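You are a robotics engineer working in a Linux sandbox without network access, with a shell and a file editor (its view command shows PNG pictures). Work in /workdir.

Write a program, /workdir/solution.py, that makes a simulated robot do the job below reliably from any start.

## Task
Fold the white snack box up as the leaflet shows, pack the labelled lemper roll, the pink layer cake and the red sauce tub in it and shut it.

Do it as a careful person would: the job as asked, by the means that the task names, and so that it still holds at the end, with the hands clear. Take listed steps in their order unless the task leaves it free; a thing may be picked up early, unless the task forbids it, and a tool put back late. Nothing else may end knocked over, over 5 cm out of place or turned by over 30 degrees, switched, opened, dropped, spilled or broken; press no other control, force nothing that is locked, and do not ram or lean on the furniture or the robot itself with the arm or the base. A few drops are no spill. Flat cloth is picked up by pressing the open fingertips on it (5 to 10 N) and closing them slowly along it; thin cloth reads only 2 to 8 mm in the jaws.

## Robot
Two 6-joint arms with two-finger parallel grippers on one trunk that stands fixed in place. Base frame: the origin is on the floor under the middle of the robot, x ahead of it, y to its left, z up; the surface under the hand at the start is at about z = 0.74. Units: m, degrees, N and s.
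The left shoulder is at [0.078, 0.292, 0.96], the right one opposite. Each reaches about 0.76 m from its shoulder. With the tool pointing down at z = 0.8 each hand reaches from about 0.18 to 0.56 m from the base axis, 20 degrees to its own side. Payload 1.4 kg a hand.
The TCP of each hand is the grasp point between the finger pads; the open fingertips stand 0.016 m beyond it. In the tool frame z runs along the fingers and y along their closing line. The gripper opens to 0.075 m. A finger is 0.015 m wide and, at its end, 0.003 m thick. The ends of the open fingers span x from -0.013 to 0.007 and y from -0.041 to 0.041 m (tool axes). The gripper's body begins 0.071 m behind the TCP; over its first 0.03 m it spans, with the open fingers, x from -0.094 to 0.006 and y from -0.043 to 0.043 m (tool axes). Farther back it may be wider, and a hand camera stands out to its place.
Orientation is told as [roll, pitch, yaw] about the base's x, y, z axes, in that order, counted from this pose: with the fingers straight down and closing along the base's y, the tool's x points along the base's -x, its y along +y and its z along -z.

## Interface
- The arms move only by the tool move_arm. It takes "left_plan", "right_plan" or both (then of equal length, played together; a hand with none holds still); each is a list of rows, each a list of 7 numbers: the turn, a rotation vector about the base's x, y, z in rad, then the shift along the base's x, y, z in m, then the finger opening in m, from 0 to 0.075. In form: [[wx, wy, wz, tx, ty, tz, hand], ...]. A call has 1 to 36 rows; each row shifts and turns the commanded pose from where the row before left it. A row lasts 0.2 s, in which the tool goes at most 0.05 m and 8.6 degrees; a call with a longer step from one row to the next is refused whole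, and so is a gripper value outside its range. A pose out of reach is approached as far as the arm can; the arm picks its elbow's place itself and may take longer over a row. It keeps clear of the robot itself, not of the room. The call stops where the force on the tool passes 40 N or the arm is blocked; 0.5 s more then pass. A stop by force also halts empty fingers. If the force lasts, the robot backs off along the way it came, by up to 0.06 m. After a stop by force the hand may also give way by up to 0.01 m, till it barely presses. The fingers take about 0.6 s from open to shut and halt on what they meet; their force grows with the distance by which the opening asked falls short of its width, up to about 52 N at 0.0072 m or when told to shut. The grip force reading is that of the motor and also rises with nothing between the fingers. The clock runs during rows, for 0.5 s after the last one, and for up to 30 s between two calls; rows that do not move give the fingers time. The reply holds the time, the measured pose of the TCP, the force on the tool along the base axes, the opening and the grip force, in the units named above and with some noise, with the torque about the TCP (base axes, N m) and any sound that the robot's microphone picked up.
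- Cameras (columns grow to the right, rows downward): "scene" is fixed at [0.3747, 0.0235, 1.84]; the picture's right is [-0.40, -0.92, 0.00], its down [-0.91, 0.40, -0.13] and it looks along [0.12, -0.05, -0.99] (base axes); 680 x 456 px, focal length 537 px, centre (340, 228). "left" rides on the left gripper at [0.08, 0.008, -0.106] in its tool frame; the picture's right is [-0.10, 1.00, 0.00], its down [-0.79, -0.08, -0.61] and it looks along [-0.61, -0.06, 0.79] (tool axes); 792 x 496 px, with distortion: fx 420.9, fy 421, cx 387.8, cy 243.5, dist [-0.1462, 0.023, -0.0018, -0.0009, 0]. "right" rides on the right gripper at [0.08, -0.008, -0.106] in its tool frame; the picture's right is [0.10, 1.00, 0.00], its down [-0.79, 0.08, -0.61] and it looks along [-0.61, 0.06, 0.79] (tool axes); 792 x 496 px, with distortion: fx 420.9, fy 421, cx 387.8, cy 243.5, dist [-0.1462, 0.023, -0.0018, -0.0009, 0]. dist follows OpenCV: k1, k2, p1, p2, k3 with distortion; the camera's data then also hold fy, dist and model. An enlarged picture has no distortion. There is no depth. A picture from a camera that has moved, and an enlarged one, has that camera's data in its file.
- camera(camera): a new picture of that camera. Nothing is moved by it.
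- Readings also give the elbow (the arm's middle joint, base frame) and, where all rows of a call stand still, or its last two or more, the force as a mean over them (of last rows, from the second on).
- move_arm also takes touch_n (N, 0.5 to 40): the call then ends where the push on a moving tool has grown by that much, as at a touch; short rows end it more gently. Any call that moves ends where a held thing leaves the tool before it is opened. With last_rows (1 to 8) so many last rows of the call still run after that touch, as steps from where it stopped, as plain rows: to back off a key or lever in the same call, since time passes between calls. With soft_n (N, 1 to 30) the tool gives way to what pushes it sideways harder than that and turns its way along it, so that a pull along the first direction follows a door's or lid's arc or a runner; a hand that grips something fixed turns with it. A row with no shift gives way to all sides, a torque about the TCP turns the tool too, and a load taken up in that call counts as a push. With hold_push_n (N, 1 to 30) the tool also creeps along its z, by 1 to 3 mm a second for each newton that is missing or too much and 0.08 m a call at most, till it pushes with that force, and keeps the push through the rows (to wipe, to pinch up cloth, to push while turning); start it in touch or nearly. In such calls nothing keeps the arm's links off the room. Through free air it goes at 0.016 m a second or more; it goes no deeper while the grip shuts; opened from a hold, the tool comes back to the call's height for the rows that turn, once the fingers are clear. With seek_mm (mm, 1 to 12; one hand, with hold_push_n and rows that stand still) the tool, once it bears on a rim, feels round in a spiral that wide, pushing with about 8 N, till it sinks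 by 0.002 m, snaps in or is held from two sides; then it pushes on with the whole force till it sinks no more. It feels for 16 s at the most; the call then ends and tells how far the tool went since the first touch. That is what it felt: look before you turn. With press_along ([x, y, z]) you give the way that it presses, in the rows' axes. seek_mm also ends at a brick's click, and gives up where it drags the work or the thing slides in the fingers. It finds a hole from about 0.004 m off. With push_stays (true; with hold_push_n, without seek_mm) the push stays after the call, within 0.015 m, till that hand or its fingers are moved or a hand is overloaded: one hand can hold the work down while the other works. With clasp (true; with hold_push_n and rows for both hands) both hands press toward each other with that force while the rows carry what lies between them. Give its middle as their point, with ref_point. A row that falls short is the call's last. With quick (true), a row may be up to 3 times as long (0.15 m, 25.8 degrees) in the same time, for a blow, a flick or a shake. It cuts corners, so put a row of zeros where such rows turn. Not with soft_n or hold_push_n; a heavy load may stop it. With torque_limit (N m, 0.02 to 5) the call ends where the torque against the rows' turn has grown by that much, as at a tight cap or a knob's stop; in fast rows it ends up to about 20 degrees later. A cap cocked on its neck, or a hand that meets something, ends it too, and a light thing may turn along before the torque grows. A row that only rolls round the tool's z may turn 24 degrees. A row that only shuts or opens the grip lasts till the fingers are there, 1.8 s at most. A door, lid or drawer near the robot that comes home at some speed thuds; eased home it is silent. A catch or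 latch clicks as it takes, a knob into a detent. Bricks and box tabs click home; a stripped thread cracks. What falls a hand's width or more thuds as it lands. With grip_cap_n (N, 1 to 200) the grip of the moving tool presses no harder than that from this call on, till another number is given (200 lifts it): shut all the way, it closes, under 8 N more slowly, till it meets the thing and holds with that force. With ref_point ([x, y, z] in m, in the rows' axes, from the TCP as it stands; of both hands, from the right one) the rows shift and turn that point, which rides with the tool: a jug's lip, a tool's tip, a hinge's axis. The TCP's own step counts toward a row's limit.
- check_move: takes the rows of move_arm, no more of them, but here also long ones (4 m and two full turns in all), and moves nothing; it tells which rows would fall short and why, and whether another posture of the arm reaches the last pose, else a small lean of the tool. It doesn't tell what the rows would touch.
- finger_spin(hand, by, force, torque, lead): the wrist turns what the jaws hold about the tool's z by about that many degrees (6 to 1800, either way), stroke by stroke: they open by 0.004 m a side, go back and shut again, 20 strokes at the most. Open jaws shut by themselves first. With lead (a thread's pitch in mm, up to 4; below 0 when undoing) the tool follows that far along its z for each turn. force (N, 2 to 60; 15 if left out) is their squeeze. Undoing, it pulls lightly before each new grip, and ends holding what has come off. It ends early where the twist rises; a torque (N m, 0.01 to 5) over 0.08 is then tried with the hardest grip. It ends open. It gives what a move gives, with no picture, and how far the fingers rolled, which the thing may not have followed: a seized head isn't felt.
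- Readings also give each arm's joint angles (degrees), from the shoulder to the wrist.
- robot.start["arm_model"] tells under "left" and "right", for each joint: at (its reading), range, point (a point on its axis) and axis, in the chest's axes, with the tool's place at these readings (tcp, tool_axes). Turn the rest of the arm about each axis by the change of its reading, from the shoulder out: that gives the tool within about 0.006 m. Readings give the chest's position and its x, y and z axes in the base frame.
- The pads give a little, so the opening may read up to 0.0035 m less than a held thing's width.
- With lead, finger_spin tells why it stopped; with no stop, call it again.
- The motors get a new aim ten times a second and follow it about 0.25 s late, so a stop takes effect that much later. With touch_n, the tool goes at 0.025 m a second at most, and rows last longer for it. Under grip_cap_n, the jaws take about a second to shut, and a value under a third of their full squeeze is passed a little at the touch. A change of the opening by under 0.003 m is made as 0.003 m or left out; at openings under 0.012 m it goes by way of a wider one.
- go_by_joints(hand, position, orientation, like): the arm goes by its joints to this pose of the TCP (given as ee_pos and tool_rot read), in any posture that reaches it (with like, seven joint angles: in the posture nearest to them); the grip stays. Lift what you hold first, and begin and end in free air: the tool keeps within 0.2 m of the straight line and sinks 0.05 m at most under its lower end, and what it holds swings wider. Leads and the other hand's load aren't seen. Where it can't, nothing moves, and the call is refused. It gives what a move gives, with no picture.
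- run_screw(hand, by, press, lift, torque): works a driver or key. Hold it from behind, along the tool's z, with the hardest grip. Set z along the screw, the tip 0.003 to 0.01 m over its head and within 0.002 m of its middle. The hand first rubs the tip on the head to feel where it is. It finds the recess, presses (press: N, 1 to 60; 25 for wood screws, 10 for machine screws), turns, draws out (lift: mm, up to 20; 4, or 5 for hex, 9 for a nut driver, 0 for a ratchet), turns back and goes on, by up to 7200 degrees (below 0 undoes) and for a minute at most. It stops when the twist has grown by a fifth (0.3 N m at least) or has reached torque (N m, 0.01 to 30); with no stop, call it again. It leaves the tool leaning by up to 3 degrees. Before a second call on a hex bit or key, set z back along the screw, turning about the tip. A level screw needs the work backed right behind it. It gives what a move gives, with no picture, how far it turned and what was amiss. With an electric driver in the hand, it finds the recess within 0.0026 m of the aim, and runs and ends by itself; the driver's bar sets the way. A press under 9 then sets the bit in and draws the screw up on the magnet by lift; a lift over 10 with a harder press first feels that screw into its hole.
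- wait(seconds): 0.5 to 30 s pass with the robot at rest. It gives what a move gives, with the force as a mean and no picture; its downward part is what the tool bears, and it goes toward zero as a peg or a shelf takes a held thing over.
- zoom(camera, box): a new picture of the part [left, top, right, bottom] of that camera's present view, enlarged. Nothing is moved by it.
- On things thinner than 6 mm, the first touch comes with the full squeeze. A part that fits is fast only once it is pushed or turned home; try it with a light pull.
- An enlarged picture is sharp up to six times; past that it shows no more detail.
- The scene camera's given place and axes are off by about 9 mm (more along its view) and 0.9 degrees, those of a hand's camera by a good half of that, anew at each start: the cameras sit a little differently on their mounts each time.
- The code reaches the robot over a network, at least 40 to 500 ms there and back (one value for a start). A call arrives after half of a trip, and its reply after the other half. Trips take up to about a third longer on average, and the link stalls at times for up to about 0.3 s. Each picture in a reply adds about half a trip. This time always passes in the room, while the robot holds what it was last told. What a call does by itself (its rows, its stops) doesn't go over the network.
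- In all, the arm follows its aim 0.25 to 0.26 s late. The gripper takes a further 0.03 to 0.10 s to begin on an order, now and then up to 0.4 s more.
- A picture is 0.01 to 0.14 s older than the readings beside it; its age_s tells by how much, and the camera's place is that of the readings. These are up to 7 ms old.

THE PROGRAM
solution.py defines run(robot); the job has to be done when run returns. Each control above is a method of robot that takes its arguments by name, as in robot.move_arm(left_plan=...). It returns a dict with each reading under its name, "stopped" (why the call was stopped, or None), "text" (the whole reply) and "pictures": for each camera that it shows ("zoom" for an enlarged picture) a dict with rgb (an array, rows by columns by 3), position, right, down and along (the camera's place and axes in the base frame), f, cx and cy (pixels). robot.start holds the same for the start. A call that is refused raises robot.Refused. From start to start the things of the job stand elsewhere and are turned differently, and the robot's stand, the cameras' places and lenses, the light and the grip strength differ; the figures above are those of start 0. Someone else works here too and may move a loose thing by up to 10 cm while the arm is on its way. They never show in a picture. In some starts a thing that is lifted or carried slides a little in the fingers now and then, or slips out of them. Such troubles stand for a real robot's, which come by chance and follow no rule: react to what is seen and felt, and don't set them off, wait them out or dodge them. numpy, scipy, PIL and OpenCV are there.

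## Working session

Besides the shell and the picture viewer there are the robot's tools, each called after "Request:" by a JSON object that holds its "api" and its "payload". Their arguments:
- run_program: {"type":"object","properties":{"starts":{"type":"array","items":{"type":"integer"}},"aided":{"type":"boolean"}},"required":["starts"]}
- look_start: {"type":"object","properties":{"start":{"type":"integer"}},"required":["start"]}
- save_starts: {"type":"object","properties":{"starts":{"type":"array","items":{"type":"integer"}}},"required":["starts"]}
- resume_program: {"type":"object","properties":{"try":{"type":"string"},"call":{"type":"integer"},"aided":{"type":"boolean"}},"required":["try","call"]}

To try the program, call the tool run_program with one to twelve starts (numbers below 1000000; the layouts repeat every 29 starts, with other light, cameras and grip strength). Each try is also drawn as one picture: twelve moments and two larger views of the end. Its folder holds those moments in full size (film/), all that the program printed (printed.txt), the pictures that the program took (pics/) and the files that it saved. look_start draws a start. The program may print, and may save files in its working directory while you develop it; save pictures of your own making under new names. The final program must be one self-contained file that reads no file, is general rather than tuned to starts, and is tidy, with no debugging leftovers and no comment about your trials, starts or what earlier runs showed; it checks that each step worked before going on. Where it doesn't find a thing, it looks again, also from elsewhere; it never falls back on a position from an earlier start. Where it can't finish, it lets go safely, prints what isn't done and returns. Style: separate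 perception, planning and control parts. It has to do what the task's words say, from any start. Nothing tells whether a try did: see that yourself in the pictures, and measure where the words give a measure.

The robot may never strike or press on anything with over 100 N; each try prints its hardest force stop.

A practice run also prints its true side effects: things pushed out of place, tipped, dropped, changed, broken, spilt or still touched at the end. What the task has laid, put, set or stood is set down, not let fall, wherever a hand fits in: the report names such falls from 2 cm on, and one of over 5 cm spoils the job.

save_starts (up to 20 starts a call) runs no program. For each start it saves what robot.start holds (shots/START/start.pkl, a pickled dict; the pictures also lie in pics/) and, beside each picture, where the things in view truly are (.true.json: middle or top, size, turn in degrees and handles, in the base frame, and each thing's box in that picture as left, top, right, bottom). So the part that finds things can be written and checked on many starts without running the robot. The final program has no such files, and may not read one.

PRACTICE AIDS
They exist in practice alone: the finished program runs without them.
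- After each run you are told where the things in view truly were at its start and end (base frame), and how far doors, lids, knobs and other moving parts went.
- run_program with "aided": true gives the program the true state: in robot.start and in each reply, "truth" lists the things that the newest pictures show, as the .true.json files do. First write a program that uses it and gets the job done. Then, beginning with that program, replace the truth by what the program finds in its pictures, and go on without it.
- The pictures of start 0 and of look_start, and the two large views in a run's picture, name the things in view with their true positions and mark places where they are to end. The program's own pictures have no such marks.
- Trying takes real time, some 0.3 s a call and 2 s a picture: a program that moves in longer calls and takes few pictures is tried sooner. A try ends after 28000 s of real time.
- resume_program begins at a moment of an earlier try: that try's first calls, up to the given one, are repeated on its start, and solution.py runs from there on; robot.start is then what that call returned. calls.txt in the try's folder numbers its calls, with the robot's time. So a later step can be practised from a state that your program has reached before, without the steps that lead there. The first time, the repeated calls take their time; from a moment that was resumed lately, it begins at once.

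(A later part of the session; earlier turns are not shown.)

Request:
{"api": "run_program", "payload": {"starts": [40,41,42,43,44,45,46,47,48,50], "aided": true}}

```text
start 40: the program ran to its end; ended at 690 s after 341 calls; force stops 1, the hardest at 40 N; side effects: none; picture: runs/076_start40/film.png
truly, at the start (base frame, m): white snack box middle [0.472, -0.197, 0.741], turned -94.0 degrees; labelled lemper roll middle [0.706, 0.162, 0.757], turned 50.0 degrees; white snack box inside top [0.476, -0.197, 0.743], turned -94.0 degrees; pink layer cake middle [0.44, 0.25, 0.751], turned 176.0 degrees; red sauce tub middle [0.369, -0.499, 0.753], turned -14.0 degrees; white snack box right front ear middle [0.371, -0.312, 0.741], turned to -0.0 degrees (shut 90.0, open 0.0); white snack box front wall middle [0.379, -0.19, 0.741], turned to 0.0 degrees (shut 90.0, open 0.0); white snack box right outer wall middle [0.462, -0.327, 0.741], turned to 0.0 degrees (shut 90.0, open 0.0); white snack box right wall top middle [0.46, -0.363, 0.741], turned to 0.0 degrees (shut 90.0, open 0.0); white snack box right inner wall middle [0.457, -0.398, 0.741], turned to 0.0 degrees (shut 90.0, open 0.0); white snack box left front ear middle [0.389, -0.068, 0.741], turned to -0.0 degrees (shut 90.0, open 0.0); white snack box right back ear middle [0.555, -0.326, 0.741], turned to 0.0 degrees (shut 90.0, open 0.0); white snack box left inner wall middle [0.487, 0.005, 0.741], turned to 0.0 degrees (shut 90.0, open 0.0); white snack box left wall top middle [0.485, -0.03, 0.741], turned to 0.0 degrees (shut 90.0, open 0.0); white snack box back wall middle [0.566, -0.204, 0.741], turned to -0.0 degrees (shut 90.0, open 0.0); white snack box left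 outer wall middle [0.482, -0.066, 0.741], turned to 0.0 degrees (shut 90.0, open 0.0)
truly, at the end (base frame, m): white snack box middle [0.439, 0.006, 0.741], turned -88.0 degrees; white snack box right wall top middle [0.442, -0.089, 0.807], turned to 88.0 degrees (shut 90.0, open 0.0); white snack box right front ear middle [0.408, -0.09, 0.773], turned to 89.5 degrees (shut 90.0, open 0.0); white snack box left wall top middle [0.437, 0.101, 0.807], turned to 87.0 degrees (shut 90.0, open 0.0); white snack box left front ear middle [0.402, 0.1, 0.773], turned to 89.5 degrees (shut 90.0, open 0.0); white snack box right outer wall middle [0.442, -0.092, 0.774], turned to 89.6 degrees (shut 90.0, open 0.0); white snack box left outer wall middle [0.436, 0.105, 0.774], turned to 89.6 degrees (shut 90.0, open 0.0); white snack box right inner wall middle [0.442, -0.085, 0.775], turned to 91.3 degrees (shut 90.0, open 0.0); white snack box right lid wing middle [0.442, -0.081, 0.78], turned to 90.6 degrees (shut 90.0, open 0.0); white snack box left inner wall middle [0.437, 0.097, 0.775], turned to 92.4 degrees (shut 90.0, open 0.0); white snack box left lid wing middle [0.437, 0.093, 0.78], turned to 89.8 degrees (shut 90.0, open 0.0); white snack box front wall middle [0.378, 0.004, 0.774], turned to 89.2 degrees (shut 90.0, open 0.0); white snack box tuck flap middle [0.381, 0.004, 0.773], turned to 88.6 degrees (shut 90.0, open 0.0); white snack box lid middle [0.44, 0.006, 0.804], turned to 91.0 degrees (shut 90.0, open 0.0)
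truly, parts that move: white snack box right front ear turns from 90 (shut) to 0 (open) degrees: -0 at the start, -0 to 91 on the way, 89.5 at the end; white snack box front wall turns from 90 (shut) to 0 (open) degrees: 0 at the start, -2.8 to 117 on the way, 89.2 at the end; white snack box right outer wall turns from 90 (shut) to 0 (open) degrees: 0 at the start, -2 to 90.3 on the way, 89.6 at the end; white snack box right wall top turns from 90 (shut) to 0 (open) degrees: 0 at the start, -0.1 to 90.2 on the way, 88 at the end; white snack box right inner wall turns from 90 (shut) to 0 (open) degrees: 0 at the start, 0 to 116.5 on the way, 91.3 at the end; white snack box left front ear turns from 90 (shut) to 0 (open) degrees: -0 at the start, -0.1 to 91.5 on the way, 89.5 at the end; white snack box right back ear turns from 90 (shut) to 0 (open) degrees: 0 at the start, -1.4 to 116.1 on the way, 89.6 at the end; white snack box left inner wall turns from 90 (shut) to 0 (open) degrees: 0 at the start, 0 to 110 on the way, 92.4 at the end
ok | setbacks 0 | lid=91.0? flap=88.6

start 41: the program ran to its end; ended at 648 s after 320 calls; force stops 0; side effects: none; picture: runs/076_start41/film.png
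truly, at the start (base frame, m): white snack box middle [0.41, -0.198, 0.741], turned -49.0 degrees; labelled lemper roll middle [0.492, 0.176, 0.757], turned -26.0 degrees; white snack box inside top [0.413, -0.196, 0.743], turned -49.0 degrees; pink layer cake middle [0.258, 0.075, 0.751], turned 73.0 degrees; red sauce tub middle [0.314, -0.521, 0.753], turned 105.0 degrees; white snack box left inner wall middle [0.277, -0.046, 0.741], turned to 0.0 degrees (shut 90.0, open 0.0); white snack box left wall top middle [0.3, -0.072, 0.741], turned to 0.0 degrees (shut 90.0, open 0.0); white snack box front wall middle [0.339, -0.26, 0.741], turned to 0.0 degrees (shut 90.0, open 0.0); white snack box left outer wall middle [0.324, -0.1, 0.741], turned to 0.0 degrees (shut 90.0, open 0.0); white snack box left back ear middle [0.399, -0.045, 0.741], turned to 0.0 degrees (shut 90.0, open 0.0); white snack box left front ear middle [0.26, -0.167, 0.741], turned to -0.0 degrees (shut 90.0, open 0.0); white snack box right front ear middle [0.42, -0.352, 0.741], turned to -0.0 degrees (shut 90.0, open 0.0); white snack box left lid wing middle [0.478, 0.009, 0.741], turned to 0.0 degrees (shut 90.0, open 0.0); white snack box right outer wall middle [0.496, -0.297, 0.741], turned to 0.0 degrees (shut 90.0, open 0.0); white snack box back wall middle [0.481, -0.136, 0.741], turned to -0.0 degrees (shut 90.0, open 0.0); white snack box right wall top middle [0.52, -0.324, 0.741], turned to 0.0 degrees (shut 90.0, open 0.0)
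truly, at the end (base frame, m): white snack box middle [0.427, 0.007, 0.741], turned -88.0 degrees; white snack box left wall top middle [0.424, 0.102, 0.807], turned to 87.7 degrees (shut 90.0, open 0.0); white snack box left front ear middle [0.39, 0.101, 0.773], turned to 89.5 degrees (shut 90.0, open 0.0); white snack box left outer wall middle [0.424, 0.105, 0.774], turned to 89.6 degrees (shut 90.0, open 0.0); white snack box left inner wall middle [0.424, 0.098, 0.775], turned to 91.7 degrees (shut 90.0, open 0.0); white snack box left lid wing middle [0.425, 0.094, 0.78], turned to 89.3 degrees (shut 90.0, open 0.0); white snack box right wall top middle [0.429, -0.088, 0.807], turned to 89.3 degrees (shut 90.0, open 0.0); white snack box right front ear middle [0.395, -0.089, 0.773], turned to 89.5 degrees (shut 90.0, open 0.0); white snack box right outer wall middle [0.43, -0.092, 0.774], turned to 89.6 degrees (shut 90.0, open 0.0); white snack box right inner wall middle [0.429, -0.085, 0.775], turned to 90.1 degrees (shut 90.0, open 0.0); white snack box right lid wing middle [0.43, -0.08, 0.78], turned to 89.1 degrees (shut 90.0, open 0.0); white snack box front wall middle [0.365, 0.005, 0.774], turned to 89.2 degrees (shut 90.0, open 0.0); white snack box tuck flap middle [0.368, 0.005, 0.773], turned to 88.6 degrees (shut 90.0, open 0.0); white snack box lid middle [0.427, 0.007, 0.804], turned to 91.1 degrees (shut 90.0, open 0.0)
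truly, parts that move: white snack box left inner wall turns from 90 (shut) to 0 (open) degrees: 0 at the start, 0 to 118.3 on the way, 91.7 at the end; white snack box left wall top turns from 90 (shut) to 0 (open) degrees: 0 at the start, -0.1 to 90.2 on the way, 87.7 at the end; white snack box front wall turns from 90 (shut) to 0 (open) degrees: 0 at the start, -3.4 to 117.3 on the way, 89.2 at the end; white snack box left outer wall turns from 90 (shut) to 0 (open) degrees: 0 at the start, -1.9 to 90.3 on the way, 89.6 at the end; white snack box left back ear turns from 90 (shut) to 0 (open) degrees: 0 at the start, -0.9 to 116.9 on the way, 89.6 at the end; white snack box left front ear turns from 90 (shut) to 0 (open) degrees: -0 at the start, -0 to 90.8 on the way, 89.5 at the end; white snack box right front ear turns from 90 (shut) to 0 (open) degrees: -0 at the start, -0.1 to 90.9 on the way, 89.5 at the end; white snack box left lid wing turns from 90 (shut) to 0 (open) degrees: 0 at the start, 0 to 172 on the way, 89.3 at the end
ok | setbacks 0 | lid=91.1? flap=88.6?

start 42: the program ran to its end; ended at 517 s after 292 calls; force stops 0; side effects: none; picture: runs/076_start42/film.png
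truly, at the start (base frame, m): white snack box middle [0.355, -0.19, 0.741], turned -180.0 degrees; labelled lemper roll middle [0.569, 0.079, 0.757], turned -8.0 degrees; white snack box inside top [0.355, -0.194, 0.743], turned -180.0 degrees; pink layer cake middle [0.422, 0.215, 0.751], turned -25.0 degrees; red sauce tub middle [0.399, -0.62, 0.753], turned -3.0 degrees; white snack box back wall middle [0.355, -0.284, 0.741], turned to -0.0 degrees (shut 90.0, open 0.0); white snack box right back ear middle [0.232, -0.283, 0.741], turned to 0.0 degrees (shut 90.0, open 0.0); white snack box right outer wall middle [0.224, -0.19, 0.741], turned to -0.0 degrees (shut 90.0, open 0.0); white snack box lid middle [0.355, -0.376, 0.741], turned to -0.0 degrees (shut 90.0, open 0.0); white snack box right wall top middle [0.188, -0.19, 0.741], turned to -0.0 degrees (shut 90.0, open 0.0); white snack box right lid wing middle [0.244, -0.377, 0.741], turned to 0.0 degrees (shut 90.0, open 0.0); white snack box front wall middle [0.355, -0.096, 0.741], turned to 0.0 degrees (shut 90.0, open 0.0); white snack box left back ear middle [0.477, -0.283, 0.741], turned to 0.0 degrees (shut 90.0, open 0.0); white snack box right front ear middle [0.232, -0.097, 0.741], turned to -0.0 degrees (shut 90.0, open 0.0); white snack box left outer wall middle [0.486, -0.19, 0.741], turned to 0.0 degrees (shut 90.0, open 0.0); white snack box left lid wing middle [0.466, -0.377, 0.741], turned to 0.0 degrees (shut 90.0, open 0.0)
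truly, at the end (base frame, m): white snack box middle [0.446, 0.008, 0.741], turned -87.0 degrees; labelled lemper roll middle [0.442, 0.059, 0.76], turned 96.0 degrees; white snack box inside top [0.45, 0.008, 0.743], turned -87.0 degrees; pink layer cake middle [0.362, 0.307, 0.751], turned 121.0 degrees; red sauce tub middle [0.399, -0.62, 0.753], turned -3.0 degrees; white snack box right wall top middle [0.451, -0.088, 0.807], turned to 88.7 degrees (shut 90.0, open 0.0); white snack box right lid wing middle [0.515, -0.1, 0.867], turned to 1.4 degrees (shut 90.0, open 0.0); white snack box right outer wall middle [0.452, -0.091, 0.774], turned to 89.6 degrees (shut 90.0, open 0.0); white snack box left wall top middle [0.441, 0.103, 0.806], turned to 90.5 degrees (shut 90.0, open 0.0); white snack box left front ear middle [0.407, 0.101, 0.773], turned to 89.5 degrees (shut 90.0, open 0.0); white snack box left lid wing middle [0.503, 0.122, 0.867], turned to 1.3 degrees (shut 90.0, open 0.0); white snack box right inner wall middle [0.451, -0.084, 0.775], turned to 90.6 degrees (shut 90.0, open 0.0); white snack box left outer wall middle [0.441, 0.106, 0.774], turned to 89.6 degrees (shut 90.0, open 0.0); white snack box left inner wall middle [0.441, 0.099, 0.774], turned to 88.9 degrees (shut 90.0, open 0.0); white snack box left back ear middle [0.476, 0.104, 0.773], turned to 89.5 degrees (shut 90.0, open 0.0); white snack box front wall middle [0.384, 0.004, 0.774], turned to 89.2 degrees (shut 90.0, open 0.0)
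truly, parts that move: white snack box back wall turns from 90 (shut) to 0 (open) degrees: -0 at the start, -0 to 138.9 on the way, 89.1 at the end; white snack box right back ear turns from 90 (shut) to 0 (open) degrees: 0 at the start, -0.9 to 117 on the way, 89.5 at the end; white snack box right outer wall turns from 90 (shut) to 0 (open) degrees: -0 at the start, -1.9 to 90.3 on the way, 89.6 at the end; white snack box lid turns from 90 (shut) to 0 (open) degrees: -0 at the start, -0.1 to 11.4 on the way, -0.1 at the end; white snack box right wall top turns from 90 (shut) to 0 (open) degrees: -0 at the start, -0 to 89.9 on the way, 88.7 at the end; white snack box right lid wing turns from 90 (shut) to 0 (open) degrees: 0 at the start, 0 to 1.5 on the way, 1.4 at the end; white snack box front wall turns from 90 (shut) to 0 (open) degrees: 0 at the start, -4.2 to 117.5 on the way, 89.2 at the end; white snack box left back ear turns from 90 (shut) to 0 (open) degrees: 0 at the start, -2.9 to 107.1 on the way, 89.5 at the end
FAILED in 11 pack the lemper roll at call 290: Setback('the lemper roll cannot be moved aside') | setbacks 3 | lid=-0.1? flap=0.7?

start 43: the program ran to its end; ended at 655 s after 318 calls; force stops 2, the hardest at 40 N; side effects: none; picture: runs/076_start43/film.png
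truly, at the start (base frame, m): white snack box middle [0.368, 0.118, 0.741], turned -148.0 degrees; labelled lemper roll middle [0.306, 0.317, 0.757], turned -152.0 degrees; white snack box inside top [0.37, 0.115, 0.743], turned -148.0 degrees; pink layer cake middle [0.443, 0.348, 0.751], turned -47.0 degrees; red sauce tub middle [0.418, -0.27, 0.753], turned -20.0 degrees; white snack box right back ear middle [0.315, -0.026, 0.741], turned to 0.0 degrees (shut 90.0, open 0.0); white snack box right wall top middle [0.227, 0.029, 0.741], turned to -0.0 degrees (shut 90.0, open 0.0); white snack box front wall middle [0.318, 0.197, 0.741], turned to 0.0 degrees (shut 90.0, open 0.0); white snack box right outer wall middle [0.258, 0.048, 0.741], turned to -0.0 degrees (shut 90.0, open 0.0); white snack box right inner wall middle [0.198, 0.01, 0.741], turned to -0.0 degrees (shut 90.0, open 0.0); white snack box right lid wing middle [0.375, -0.1, 0.741], turned to 0.0 degrees (shut 90.0, open 0.0); white snack box left front ear middle [0.422, 0.262, 0.741], turned to -0.0 degrees (shut 90.0, open 0.0); white snack box right front ear middle [0.215, 0.131, 0.741], turned to -0.0 degrees (shut 90.0, open 0.0); white snack box back wall middle [0.419, 0.039, 0.741], turned to -0.0 degrees (shut 90.0, open 0.0); white snack box lid middle [0.468, -0.039, 0.741], turned to -0.0 degrees (shut 90.0, open 0.0); white snack box left outer wall middle [0.479, 0.188, 0.741], turned to 0.0 degrees (shut 90.0, open 0.0)
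truly, at the end (base frame, m): white snack box middle [0.433, 0.008, 0.741], turned -87.0 degrees; white snack box left wall top middle [0.428, 0.103, 0.807], turned to 87.4 degrees (shut 90.0, open 0.0); white snack box right wall top middle [0.438, -0.087, 0.807], turned to 87.7 degrees (shut 90.0, open 0.0); white snack box left front ear middle [0.394, 0.101, 0.773], turned to 89.5 degrees (shut 90.0, open 0.0); white snack box left outer wall middle [0.428, 0.106, 0.774], turned to 89.6 degrees (shut 90.0, open 0.0); white snack box right outer wall middle [0.438, -0.091, 0.774], turned to 89.6 degrees (shut 90.0, open 0.0); white snack box left inner wall middle [0.428, 0.099, 0.775], turned to 91.9 degrees (shut 90.0, open 0.0); white snack box right inner wall middle [0.438, -0.084, 0.775], turned to 91.6 degrees (shut 90.0, open 0.0); white snack box left lid wing middle [0.429, 0.094, 0.78], turned to 91.6 degrees (shut 90.0, open 0.0); white snack box right lid wing middle [0.438, -0.079, 0.78], turned to 91.5 degrees (shut 90.0, open 0.0); white snack box front wall middle [0.371, 0.004, 0.774], turned to 89.2 degrees (shut 90.0, open 0.0); white snack box tuck flap middle [0.374, 0.005, 0.773], turned to 88.5 degrees (shut 90.0, open 0.0)
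truly, parts that move: white snack box right back ear turns from 90 (shut) to 0 (open) degrees: 0 at the start, -1 to 118.6 on the way, 89.5 at the end; white snack box right wall top turns from 90 (shut) to 0 (open) degrees: -0 at the start, -0 to 90.2 on the way, 87.7 at the end; white snack box front wall turns from 90 (shut) to 0 (open) degrees: 0 at the start, -4.8 to 117 on the way, 89.2 at the end; white snack box right outer wall turns from 90 (shut) to 0 (open) degrees: -0 at the start, -0 to 90.2 on the way, 89.6 at the end; white snack box right inner wall turns from 90 (shut) to 0 (open) degrees: -0 at the start, -0 to 112.4 on the way, 91.6 at the end; white snack box right lid wing turns from 90 (shut) to 0 (open) degrees: 0 at the start, 0 to 172 on the way, 91.5 at the end; white snack box left front ear turns from 90 (shut) to 0 (open) degrees: -0 at the start, -0.1 to 91.1 on the way, 89.5 at the end; white snack box right front ear turns from 90 (shut) to 0 (open) degrees: -0 at the start, -0.1 to 91 on the way, 89.5 at the end
ok | setbacks 1 | lid=91.1? flap=88.5

start 44: the program ran to its end; ended at 581 s after 261 calls; force stops 0; side effects: none; picture: runs/076_start44/film.png
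truly, at the start (base frame, m): white snack box middle [0.445, -0.114, 0.741], turned -71.0 degrees; labelled lemper roll middle [0.416, 0.283, 0.757], turned 18.0 degrees; white snack box inside top [0.449, -0.113, 0.743], turned -71.0 degrees; pink layer cake middle [0.549, 0.203, 0.751], turned 162.0 degrees; red sauce tub middle [0.404, -0.402, 0.753], turned 171.0 degrees; white snack box front wall middle [0.356, -0.144, 0.741], turned to 0.0 degrees (shut 90.0, open 0.0); white snack box left inner wall middle [0.38, 0.077, 0.741], turned to 0.0 degrees (shut 90.0, open 0.0); white snack box left wall top middle [0.391, 0.044, 0.741], turned to 0.0 degrees (shut 90.0, open 0.0); white snack box right front ear middle [0.397, -0.26, 0.741], turned to -0.0 degrees (shut 90.0, open 0.0); white snack box left front ear middle [0.318, -0.028, 0.741], turned to -0.0 degrees (shut 90.0, open 0.0); white snack box left outer wall middle [0.403, 0.01, 0.741], turned to 0.0 degrees (shut 90.0, open 0.0); white snack box right outer wall middle [0.487, -0.238, 0.741], turned to 0.0 degrees (shut 90.0, open 0.0); white snack box right wall top middle [0.499, -0.272, 0.741], turned to 0.0 degrees (shut 90.0, open 0.0); white snack box left back ear middle [0.493, 0.032, 0.741], turned to 0.0 degrees (shut 90.0, open 0.0); white snack box back wall middle [0.534, -0.084, 0.741], turned to -0.0 degrees (shut 90.0, open 0.0); white snack box right inner wall middle [0.51, -0.306, 0.741], turned to 0.0 degrees (shut 90.0, open 0.0)
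truly, at the end (base frame, m): white snack box middle [0.443, 0.006, 0.741], turned -91.0 degrees; labelled lemper roll middle [0.443, 0.058, 0.76], turned 91.0 degrees; white snack box inside top [0.447, 0.006, 0.743], turned -91.0 degrees; pink layer cake middle [0.565, 0.343, 0.751], turned -89.0 degrees; red sauce tub middle [0.404, -0.402, 0.753], turned 171.0 degrees; white snack box right wall top middle [0.442, -0.089, 0.806], turned to 91.8 degrees (shut 90.0, open 0.0); white snack box right lid wing middle [0.505, -0.106, 0.867], turned to 1.1 degrees (shut 90.0, open 0.0); white snack box right outer wall middle [0.442, -0.092, 0.774], turned to 89.6 degrees (shut 90.0, open 0.0); white snack box left front ear middle [0.41, 0.102, 0.773], turned to 89.5 degrees (shut 90.0, open 0.0); white snack box left wall top middle [0.445, 0.101, 0.807], turned to 89.5 degrees (shut 90.0, open 0.0); white snack box right inner wall middle [0.442, -0.085, 0.774], turned to 87.6 degrees (shut 90.0, open 0.0); white snack box left lid wing middle [0.508, 0.116, 0.867], turned to 1.4 degrees (shut 90.0, open 0.0); white snack box left outer wall middle [0.445, 0.105, 0.774], turned to 89.6 degrees (shut 90.0, open 0.0); white snack box left inner wall middle [0.445, 0.097, 0.775], turned to 89.9 degrees (shut 90.0, open 0.0); white snack box left back ear middle [0.479, 0.101, 0.773], turned to 89.5 degrees (shut 90.0, open 0.0); white snack box front wall middle [0.381, 0.007, 0.774], turned to 89.3 degrees (shut 90.0, open 0.0)
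truly, parts that move: white snack box front wall turns from 90 (shut) to 0 (open) degrees: 0 at the start, -3.6 to 117.4 on the way, 89.3 at the end; white snack box left inner wall turns from 90 (shut) to 0 (open) degrees: 0 at the start, -0.1 to 111.9 on the way, 89.9 at the end; white snack box left wall top turns from 90 (shut) to 0 (open) degrees: 0 at the start, 0 to 90.6 on the way, 89.5 at the end; white snack box right front ear turns from 90 (shut) to 0 (open) degrees: -0 at the start, -0 to 91.5 on the way, 89.5 at the end; white snack box left front ear turns from 90 (shut) to 0 (open) degrees: -0 at the start, -0 to 91.6 on the way, 89.5 at the end; white snack box left outer wall turns from 90 (shut) to 0 (open) degrees: 0 at the start, 0 to 90.4 on the way, 89.6 at the end; white snack box right outer wall turns from 90 (shut) to 0 (open) degrees: 0 at the start, -1.8 to 90 on the way, 89.6 at the end; white snack box right wall top turns from 90 (shut) to 0 (open) degrees: 0 at the start, 0 to 92.9 on the way, 91.8 at the end
FAILED in 11 pack the lemper roll at call 259: Setback('the lemper roll cannot be moved aside') | setbacks 3 | lid=-0.1? flap=1.0?

start 45: the program ran to its end; ended at 569 s after 271 calls; force stops 0; side effects: none; picture: runs/076_start45/film.png
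truly, at the start (base frame, m): white snack box middle [0.476, -0.036, 0.741], turned 35.0 degrees; labelled lemper roll middle [0.491, 0.357, 0.757], turned 178.0 degrees; white snack box inside top [0.473, -0.033, 0.743], turned 35.0 degrees; pink layer cake middle [0.54, 0.252, 0.751], turned 40.0 degrees; red sauce tub middle [0.473, -0.343, 0.753], turned -113.0 degrees; white snack box left inner wall middle [0.31, -0.152, 0.741], turned to -0.0 degrees (shut 90.0, open 0.0); white snack box left wall top middle [0.339, -0.131, 0.741], turned to -0.0 degrees (shut 90.0, open 0.0); white snack box left outer wall middle [0.368, -0.111, 0.741], turned to -0.0 degrees (shut 90.0, open 0.0); white snack box left back ear middle [0.322, -0.03, 0.741], turned to 0.0 degrees (shut 90.0, open 0.0); white snack box left front ear middle [0.428, -0.182, 0.741], turned to -0.0 degrees (shut 90.0, open 0.0); white snack box tuck flap middle [0.318, 0.19, 0.741], turned to -0.0 degrees (shut 90.0, open 0.0); white snack box left lid wing middle [0.277, 0.054, 0.741], turned to 0.0 degrees (shut 90.0, open 0.0); white snack box lid middle [0.369, 0.117, 0.741], turned to -0.0 degrees (shut 90.0, open 0.0); white snack box back wall middle [0.422, 0.041, 0.741], turned to -0.0 degrees (shut 90.0, open 0.0); white snack box front wall middle [0.529, -0.113, 0.741], turned to 0.0 degrees (shut 90.0, open 0.0); white snack box right lid wing middle [0.46, 0.181, 0.741], turned to 0.0 degrees (shut 90.0, open 0.0)
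truly, at the end (base frame, m): white snack box middle [0.441, -0.011, 0.741], turned -94.0 degrees; labelled lemper roll middle [0.443, 0.041, 0.76], turned -92.0 degrees; white snack box inside top [0.445, -0.012, 0.743], turned -94.0 degrees; pink layer cake middle [0.574, 0.321, 0.751], turned 92.0 degrees; red sauce tub middle [0.466, -0.425, 0.753], turned 141.0 degrees; white snack box right wall top middle [0.435, -0.106, 0.806], turned to 93.1 degrees (shut 90.0, open 0.0); white snack box right lid wing middle [0.497, -0.126, 0.867], turned to 1.3 degrees (shut 90.0, open 0.0); white snack box left front ear middle [0.412, 0.086, 0.773], turned to 89.5 degrees (shut 90.0, open 0.0); white snack box left wall top middle [0.447, 0.084, 0.807], turned to 89.8 degrees (shut 90.0, open 0.0); white snack box right outer wall middle [0.434, -0.11, 0.774], turned to 89.6 degrees (shut 90.0, open 0.0); white snack box right inner wall middle [0.435, -0.103, 0.774], turned to 86.3 degrees (shut 90.0, open 0.0); white snack box left lid wing middle [0.511, 0.096, 0.867], turned to 1.4 degrees (shut 90.0, open 0.0); white snack box left outer wall middle [0.447, 0.087, 0.774], turned to 89.6 degrees (shut 90.0, open 0.0); white snack box left inner wall middle [0.446, 0.08, 0.775], turned to 89.6 degrees (shut 90.0, open 0.0); white snack box left back ear middle [0.481, 0.081, 0.773], turned to 89.5 degrees (shut 90.0, open 0.0); white snack box front wall middle [0.379, -0.008, 0.774], turned to 89.2 degrees (shut 90.0, open 0.0)
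truly, parts that move: white snack box left inner wall turns from 90 (shut) to 0 (open) degrees: -0 at the start, -0 to 110.2 on the way, 89.6 at the end; white snack box left wall top turns from 90 (shut) to 0 (open) degrees: -0 at the start, -0 to 90.9 on the way, 89.8 at the end; white snack box left outer wall turns from 90 (shut) to 0 (open) degrees: -0 at the start, -0 to 90.4 on the way, 89.6 at the end; white snack box left back ear turns from 90 (shut) to 0 (open) degrees: 0 at the start, -1.2 to 115.1 on the way, 89.5 at the end; white snack box left front ear turns from 90 (shut) to 0 (open) degrees: -0 at the start, -0 to 91.2 on the way, 89.5 at the end; white snack box tuck flap turns from 90 (shut) to 0 (open) degrees: -0 at the start, -0 to 1 on the way, 1 at the end; white snack box left lid wing turns from 90 (shut) to 0 (open) degrees: 0 at the start, 0 to 1.5 on the way, 1.4 at the end; white snack box lid turns from 90 (shut) to 0 (open) degrees: -0 at the start, -0.2 to 12.3 on the way, -0.2 at the end
FAILED in 11 pack the lemper roll at call 269: Setback('the lemper roll cannot be moved aside') | setbacks 3 | lid=-0.2? flap=1.0?

start 46: the program ran to its end; ended at 752 s after 312 calls; force stops 0; side effects: none; picture: runs/076_start46/film.png
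truly, at the start (base frame, m): white snack box middle [0.577, -0.238, 0.741], turned 130.0 degrees; labelled lemper roll middle [0.681, 0.054, 0.757], turned 83.0 degrees; white snack box inside top [0.574, -0.24, 0.743], turned 130.0 degrees; pink layer cake middle [0.43, 0.071, 0.751], turned -123.0 degrees; red sauce tub middle [0.403, -0.547, 0.753], turned -168.0 degrees; white snack box right lid wing middle [0.362, -0.273, 0.741], turned to 0.0 degrees (shut 90.0, open 0.0); white snack box right back ear middle [0.427, -0.203, 0.741], turned to 0.0 degrees (shut 90.0, open 0.0); white snack box lid middle [0.434, -0.358, 0.741], turned to -0.0 degrees (shut 90.0, open 0.0); white snack box tuck flap middle [0.366, -0.415, 0.741], turned to -0.0 degrees (shut 90.0, open 0.0); white snack box back wall middle [0.505, -0.298, 0.741], turned to -0.0 degrees (shut 90.0, open 0.0); white snack box right wall top middle [0.47, -0.11, 0.741], turned to 0.0 degrees (shut 90.0, open 0.0); white snack box right inner wall middle [0.447, -0.083, 0.741], turned to 0.0 degrees (shut 90.0, open 0.0); white snack box right outer wall middle [0.493, -0.137, 0.741], turned to 0.0 degrees (shut 90.0, open 0.0); white snack box left lid wing middle [0.505, -0.443, 0.741], turned to 0.0 degrees (shut 90.0, open 0.0); white snack box right front ear middle [0.569, -0.084, 0.741], turned to -0.0 degrees (shut 90.0, open 0.0); white snack box left back ear middle [0.585, -0.391, 0.741], turned to 0.0 degrees (shut 90.0, open 0.0)
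truly, at the end (base frame, m): white snack box middle [0.428, 0.002, 0.741], turned -89.0 degrees; white snack box left wall top middle [0.426, 0.097, 0.807], turned to 88.0 degrees (shut 90.0, open 0.0); white snack box left front ear middle [0.391, 0.096, 0.773], turned to 89.5 degrees (shut 90.0, open 0.0); white snack box left outer wall middle [0.426, 0.1, 0.774], turned to 89.6 degrees (shut 90.0, open 0.0); white snack box left inner wall middle [0.426, 0.093, 0.775], turned to 91.3 degrees (shut 90.0, open 0.0); white snack box left lid wing middle [0.426, 0.087, 0.78], turned to 93.0 degrees (shut 90.0, open 0.0); white snack box right wall top middle [0.429, -0.094, 0.807], turned to 89.1 degrees (shut 90.0, open 0.0); white snack box right outer wall middle [0.43, -0.097, 0.774], turned to 89.6 degrees (shut 90.0, open 0.0); white snack box right inner wall middle [0.429, -0.09, 0.775], turned to 90.2 degrees (shut 90.0, open 0.0); white snack box right lid wing middle [0.43, -0.085, 0.78], turned to 92.0 degrees (shut 90.0, open 0.0); white snack box front wall middle [0.366, 0.0, 0.774], turned to 89.2 degrees (shut 90.0, open 0.0); white snack box tuck flap middle [0.369, 0.0, 0.773], turned to 88.6 degrees (shut 90.0, open 0.0); white snack box lid middle [0.428, 0.002, 0.804], turned to 91.0 degrees (shut 90.0, open 0.0)
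truly, parts that move: white snack box right lid wing turns from 90 (shut) to 0 (open) degrees: 0 at the start, 0 to 172 on the way, 92 at the end; white snack box right back ear turns from 90 (shut) to 0 (open) degrees: 0 at the start, -1.4 to 119.4 on the way, 89.6 at the end; white snack box lid turns from 90 (shut) to 0 (open) degrees: -0 at the start, -4.8 to 91 on the way, 91 at the end; white snack box tuck flap turns from 90 (shut) to 0 (open) degrees: -0 at the start, -0 to 135.6 on the way, 88.6 at the end; white snack box back wall turns from 90 (shut) to 0 (open) degrees: -0 at the start, -0 to 139.2 on the way, 91.2 at the end; white snack box right wall top turns from 90 (shut) to 0 (open) degrees: 0 at the start, -0.1 to 91 on the way, 89.1 at the end; white snack box right inner wall turns from 90 (shut) to 0 (open) degrees: 0 at the start, 0 to 111.6 on the way, 90.2 at the end; white snack box right outer wall turns from 90 (shut) to 0 (open) degrees: 0 at the start, 0 to 90.4 on the way, 89.6 at the end
ok | setbacks 0 | lid=91.0? flap=88.6?

start 47: the program ran to its end; ended at 770 s after 332 calls; force stops 1, the hardest at 40 N; side effects: none; picture: runs/076_start47/film.png
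truly, at the start (base frame, m): white snack box middle [0.503, -0.262, 0.741], turned -8.0 degrees; labelled lemper roll middle [0.655, 0.149, 0.757], turned -122.0 degrees; white snack box inside top [0.503, -0.258, 0.743], turned -8.0 degrees; pink layer cake middle [0.425, 0.073, 0.751], turned -149.0 degrees; red sauce tub middle [0.441, -0.605, 0.753], turned -19.0 degrees; white snack box left wall top middle [0.337, -0.238, 0.741], turned to 0.0 degrees (shut 90.0, open 0.0); white snack box left front ear middle [0.368, -0.336, 0.741], turned to -0.0 degrees (shut 90.0, open 0.0); white snack box left outer wall middle [0.373, -0.243, 0.741], turned to 0.0 degrees (shut 90.0, open 0.0); white snack box left inner wall middle [0.302, -0.233, 0.741], turned to 0.0 degrees (shut 90.0, open 0.0); white snack box left back ear middle [0.394, -0.153, 0.741], turned to 0.0 degrees (shut 90.0, open 0.0); white snack box front wall middle [0.489, -0.354, 0.741], turned to 0.0 degrees (shut 90.0, open 0.0); white snack box back wall middle [0.516, -0.168, 0.741], turned to -0.0 degrees (shut 90.0, open 0.0); white snack box left lid wing middle [0.419, -0.061, 0.741], turned to 0.0 degrees (shut 90.0, open 0.0); white snack box right front ear middle [0.611, -0.371, 0.741], turned to -0.0 degrees (shut 90.0, open 0.0); white snack box lid middle [0.529, -0.077, 0.741], turned to -0.0 degrees (shut 90.0, open 0.0); white snack box right outer wall middle [0.632, -0.28, 0.741], turned to 0.0 degrees (shut 90.0, open 0.0)
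truly, at the end (base frame, m): white snack box middle [0.432, -0.001, 0.741], turned -89.0 degrees; white snack box left wall top middle [0.43, 0.094, 0.807], turned to 88.6 degrees (shut 90.0, open 0.0); white snack box right wall top middle [0.435, -0.096, 0.807], turned to 88.1 degrees (shut 90.0, open 0.0); white snack box left front ear middle [0.396, 0.093, 0.773], turned to 89.5 degrees (shut 90.0, open 0.0); white snack box left outer wall middle [0.43, 0.097, 0.774], turned to 89.6 degrees (shut 90.0, open 0.0); white snack box right outer wall middle [0.435, -0.1, 0.774], turned to 89.6 degrees (shut 90.0, open 0.0); white snack box left inner wall middle [0.43, 0.09, 0.775], turned to 90.8 degrees (shut 90.0, open 0.0); white snack box right inner wall middle [0.435, -0.093, 0.775], turned to 91.3 degrees (shut 90.0, open 0.0); white snack box left lid wing middle [0.431, 0.084, 0.78], turned to 93.2 degrees (shut 90.0, open 0.0); white snack box right lid wing middle [0.435, -0.088, 0.78], turned to 91.2 degrees (shut 90.0, open 0.0); white snack box front wall middle [0.37, -0.003, 0.774], turned to 89.2 degrees (shut 90.0, open 0.0); white snack box tuck flap middle [0.373, -0.003, 0.773], turned to 88.6 degrees (shut 90.0, open 0.0)
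truly, parts that move: white snack box left wall top turns from 90 (shut) to 0 (open) degrees: 0 at the start, 0 to 90.8 on the way, 88.6 at the end; white snack box left front ear turns from 90 (shut) to 0 (open) degrees: -0 at the start, -0 to 91.8 on the way, 89.5 at the end; white snack box left outer wall turns from 90 (shut) to 0 (open) degrees: 0 at the start, -1.9 to 90.3 on the way, 89.6 at the end; white snack box left inner wall turns from 90 (shut) to 0 (open) degrees: 0 at the start, 0 to 110.9 on the way, 90.8 at the end; white snack box left back ear turns from 90 (shut) to 0 (open) degrees: 0 at the start, -1 to 119.4 on the way, 89.6 at the end; white snack box front wall turns from 90 (shut) to 0 (open) degrees: 0 at the start, -3 to 117.3 on the way, 89.2 at the end; white snack box back wall turns from 90 (shut) to 0 (open) degrees: -0 at the start, -0 to 138.6 on the way, 91.2 at the end; white snack box left lid wing turns from 90 (shut) to 0 (open) degrees: 0 at the start, 0 to 172 on the way, 93.2 at the end
ok | setbacks 0 | lid=91.0? flap=88.6

start 48: the program ran to its end; ended at 629 s after 315 calls; force stops 0; side effects: none; picture: runs/076_start48/film.png
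truly, at the start (base frame, m): white snack box middle [0.418, 0.006, 0.741], turned -142.0 degrees; labelled lemper roll middle [0.371, 0.224, 0.757], turned -58.0 degrees; white snack box inside top [0.42, 0.003, 0.743], turned -142.0 degrees; pink layer cake middle [0.586, 0.263, 0.751], turned 23.0 degrees; red sauce tub middle [0.553, -0.323, 0.753], turned 121.0 degrees; white snack box right wall top middle [0.286, -0.097, 0.741], turned to -0.0 degrees (shut 90.0, open 0.0); white snack box right inner wall middle [0.258, -0.118, 0.741], turned to -0.0 degrees (shut 90.0, open 0.0); white snack box right outer wall middle [0.315, -0.075, 0.741], turned to -0.0 degrees (shut 90.0, open 0.0); white snack box right front ear middle [0.264, 0.004, 0.741], turned to -0.0 degrees (shut 90.0, open 0.0); white snack box front wall middle [0.36, 0.08, 0.741], turned to 0.0 degrees (shut 90.0, open 0.0); white snack box right back ear middle [0.378, -0.143, 0.741], turned to 0.0 degrees (shut 90.0, open 0.0); white snack box left front ear middle [0.458, 0.154, 0.741], turned to -0.0 degrees (shut 90.0, open 0.0); white snack box back wall middle [0.476, -0.069, 0.741], turned to -0.0 degrees (shut 90.0, open 0.0); white snack box left outer wall middle [0.521, 0.086, 0.741], turned to 0.0 degrees (shut 90.0, open 0.0); white snack box right lid wing middle [0.445, -0.21, 0.741], turned to 0.0 degrees (shut 90.0, open 0.0); white snack box left wall top middle [0.55, 0.108, 0.741], turned to 0.0 degrees (shut 90.0, open 0.0)
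truly, at the end (base frame, m): white snack box middle [0.432, 0.004, 0.741], turned -88.0 degrees; white snack box left wall top middle [0.428, 0.099, 0.807], turned to 87.1 degrees (shut 90.0, open 0.0); white snack box left front ear middle [0.394, 0.098, 0.773], turned to 89.5 degrees (shut 90.0, open 0.0); white snack box left outer wall middle [0.428, 0.102, 0.774], turned to 89.6 degrees (shut 90.0, open 0.0); white snack box left inner wall middle [0.429, 0.095, 0.775], turned to 92.2 degrees (shut 90.0, open 0.0); white snack box right wall top middle [0.436, -0.091, 0.807], turned to 88.2 degrees (shut 90.0, open 0.0); white snack box right front ear middle [0.401, -0.092, 0.773], turned to 89.5 degrees (shut 90.0, open 0.0); white snack box left lid wing middle [0.429, 0.091, 0.78], turned to 89.1 degrees (shut 90.0, open 0.0); white snack box right outer wall middle [0.436, -0.095, 0.774], turned to 89.6 degrees (shut 90.0, open 0.0); white snack box right inner wall middle [0.435, -0.087, 0.775], turned to 91.2 degrees (shut 90.0, open 0.0); white snack box right lid wing middle [0.436, -0.083, 0.78], turned to 90.2 degrees (shut 90.0, open 0.0); white snack box front wall middle [0.37, 0.002, 0.774], turned to 89.2 degrees (shut 90.0, open 0.0); white snack box tuck flap middle [0.373, 0.002, 0.773], turned to 88.6 degrees (shut 90.0, open 0.0); white snack box lid middle [0.432, 0.004, 0.804], turned to 91.0 degrees (shut 90.0, open 0.0)
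truly, parts that move: white snack box right wall top turns from 90 (shut) to 0 (open) degrees: -0 at the start, -0.1 to 90.3 on the way, 88.2 at the end; white snack box right inner wall turns from 90 (shut) to 0 (open) degrees: -0 at the start, -0.1 to 114.9 on the way, 91.2 at the end; white snack box right outer wall turns from 90 (shut) to 0 (open) degrees: -0 at the start, -0 to 90.4 on the way, 89.6 at the end; white snack box right front ear turns from 90 (shut) to 0 (open) degrees: -0 at the start, -0 to 91.5 on the way, 89.5 at the end; white snack box front wall turns from 90 (shut) to 0 (open) degrees: 0 at the start, -4.6 to 116.8 on the way, 89.2 at the end; white snack box right back ear turns from 90 (shut) to 0 (open) degrees: 0 at the start, -1.1 to 116.5 on the way, 89.6 at the end; white snack box left front ear turns from 90 (shut) to 0 (open) degrees: -0 at the start, -0 to 91.2 on the way, 89.5 at the end; white snack box back wall turns from 90 (shut) to 0 (open) degrees: -0 at the start, -0 to 139 on the way, 91.2 at the end
ok | setbacks 0 | lid=91.0? flap=88.6

start 50: the program ran to its end; ended at 748 s after 327 calls; force stops 0; side effects: none; picture: runs/076_start50/film.png
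truly, at the start (base frame, m): white snack box middle [0.441, -0.286, 0.741], turned -14.0 degrees; labelled lemper roll middle [0.508, 0.186, 0.757], turned 0.0 degrees; white snack box inside top [0.442, -0.282, 0.743], turned -14.0 degrees; pink layer cake middle [0.301, 0.123, 0.751], turned -131.0 degrees; red sauce tub middle [0.302, -0.483, 0.753], turned 166.0 degrees; white snack box left lid wing middle [0.377, -0.078, 0.741], turned to 0.0 degrees (shut 90.0, open 0.0); white snack box left back ear middle [0.344, -0.167, 0.741], turned to 0.0 degrees (shut 90.0, open 0.0); white snack box left front ear middle [0.3, -0.347, 0.741], turned to -0.0 degrees (shut 90.0, open 0.0); white snack box left outer wall middle [0.313, -0.255, 0.741], turned to 0.0 degrees (shut 90.0, open 0.0); white snack box front wall middle [0.418, -0.377, 0.741], turned to 0.0 degrees (shut 90.0, open 0.0); white snack box left wall top middle [0.278, -0.246, 0.741], turned to 0.0 degrees (shut 90.0, open 0.0); white snack box left inner wall middle [0.244, -0.238, 0.741], turned to 0.0 degrees (shut 90.0, open 0.0); white snack box tuck flap middle [0.506, -0.019, 0.741], turned to -0.0 degrees (shut 90.0, open 0.0); white snack box lid middle [0.485, -0.105, 0.741], turned to -0.0 degrees (shut 90.0, open 0.0); white snack box back wall middle [0.463, -0.194, 0.741], turned to -0.0 degrees (shut 90.0, open 0.0); white snack box right front ear middle [0.538, -0.405, 0.741], turned to -0.0 degrees (shut 90.0, open 0.0)
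truly, at the end (base frame, m): white snack box middle [0.434, 0.004, 0.741], turned -88.0 degrees; white snack box left wall top middle [0.432, 0.099, 0.807], turned to 87.8 degrees (shut 90.0, open 0.0); white snack box left front ear middle [0.398, 0.098, 0.773], turned to 89.5 degrees (shut 90.0, open 0.0); white snack box right wall top middle [0.437, -0.091, 0.807], turned to 87.5 degrees (shut 90.0, open 0.0); white snack box left outer wall middle [0.432, 0.102, 0.774], turned to 89.6 degrees (shut 90.0, open 0.0); white snack box left inner wall middle [0.432, 0.095, 0.775], turned to 91.5 degrees (shut 90.0, open 0.0); white snack box left lid wing middle [0.433, 0.09, 0.78], turned to 91.8 degrees (shut 90.0, open 0.0); white snack box right outer wall middle [0.437, -0.095, 0.774], turned to 89.6 degrees (shut 90.0, open 0.0); white snack box right inner wall middle [0.437, -0.087, 0.775], turned to 91.9 degrees (shut 90.0, open 0.0); white snack box right lid wing middle [0.437, -0.082, 0.78], turned to 92.8 degrees (shut 90.0, open 0.0); white snack box front wall middle [0.373, 0.002, 0.774], turned to 89.2 degrees (shut 90.0, open 0.0); white snack box tuck flap middle [0.376, 0.002, 0.773], turned to 88.6 degrees (shut 90.0, open 0.0); white snack box lid middle [0.435, 0.004, 0.804], turned to 91.0 degrees (shut 90.0, open 0.0)
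truly, parts that move: white snack box left lid wing turns from 90 (shut) to 0 (open) degrees: 0 at the start, 0 to 172 on the way, 91.8 at the end; white snack box left back ear turns from 90 (shut) to 0 (open) degrees: 0 at the start, 0 to 115.7 on the way, 89.6 at the end; white snack box left front ear turns from 90 (shut) to 0 (open) degrees: -0 at the start, -0 to 90.8 on the way, 89.5 at the end; white snack box left outer wall turns from 90 (shut) to 0 (open) degrees: 0 at the start, 0 to 90.4 on the way, 89.6 at the end; white snack box front wall turns from 90 (shut) to 0 (open) degrees: 0 at the start, -2.5 to 117.4 on the way, 89.2 at the end; white snack box left wall top turns from 90 (shut) to 0 (open) degrees: 0 at the start, 0 to 90.4 on the way, 87.8 at the end; white snack box left inner wall turns from 90 (shut) to 0 (open) degrees: 0 at the start, 0 to 116.2 on the way, 91.5 at the end; white snack box tuck flap turns from 90 (shut) to 0 (open) degrees: -0 at the start, -0 to 134.1 on the way, 88.6 at the end
ok | setbacks 0 | lid=91.0? flap=88.6
```

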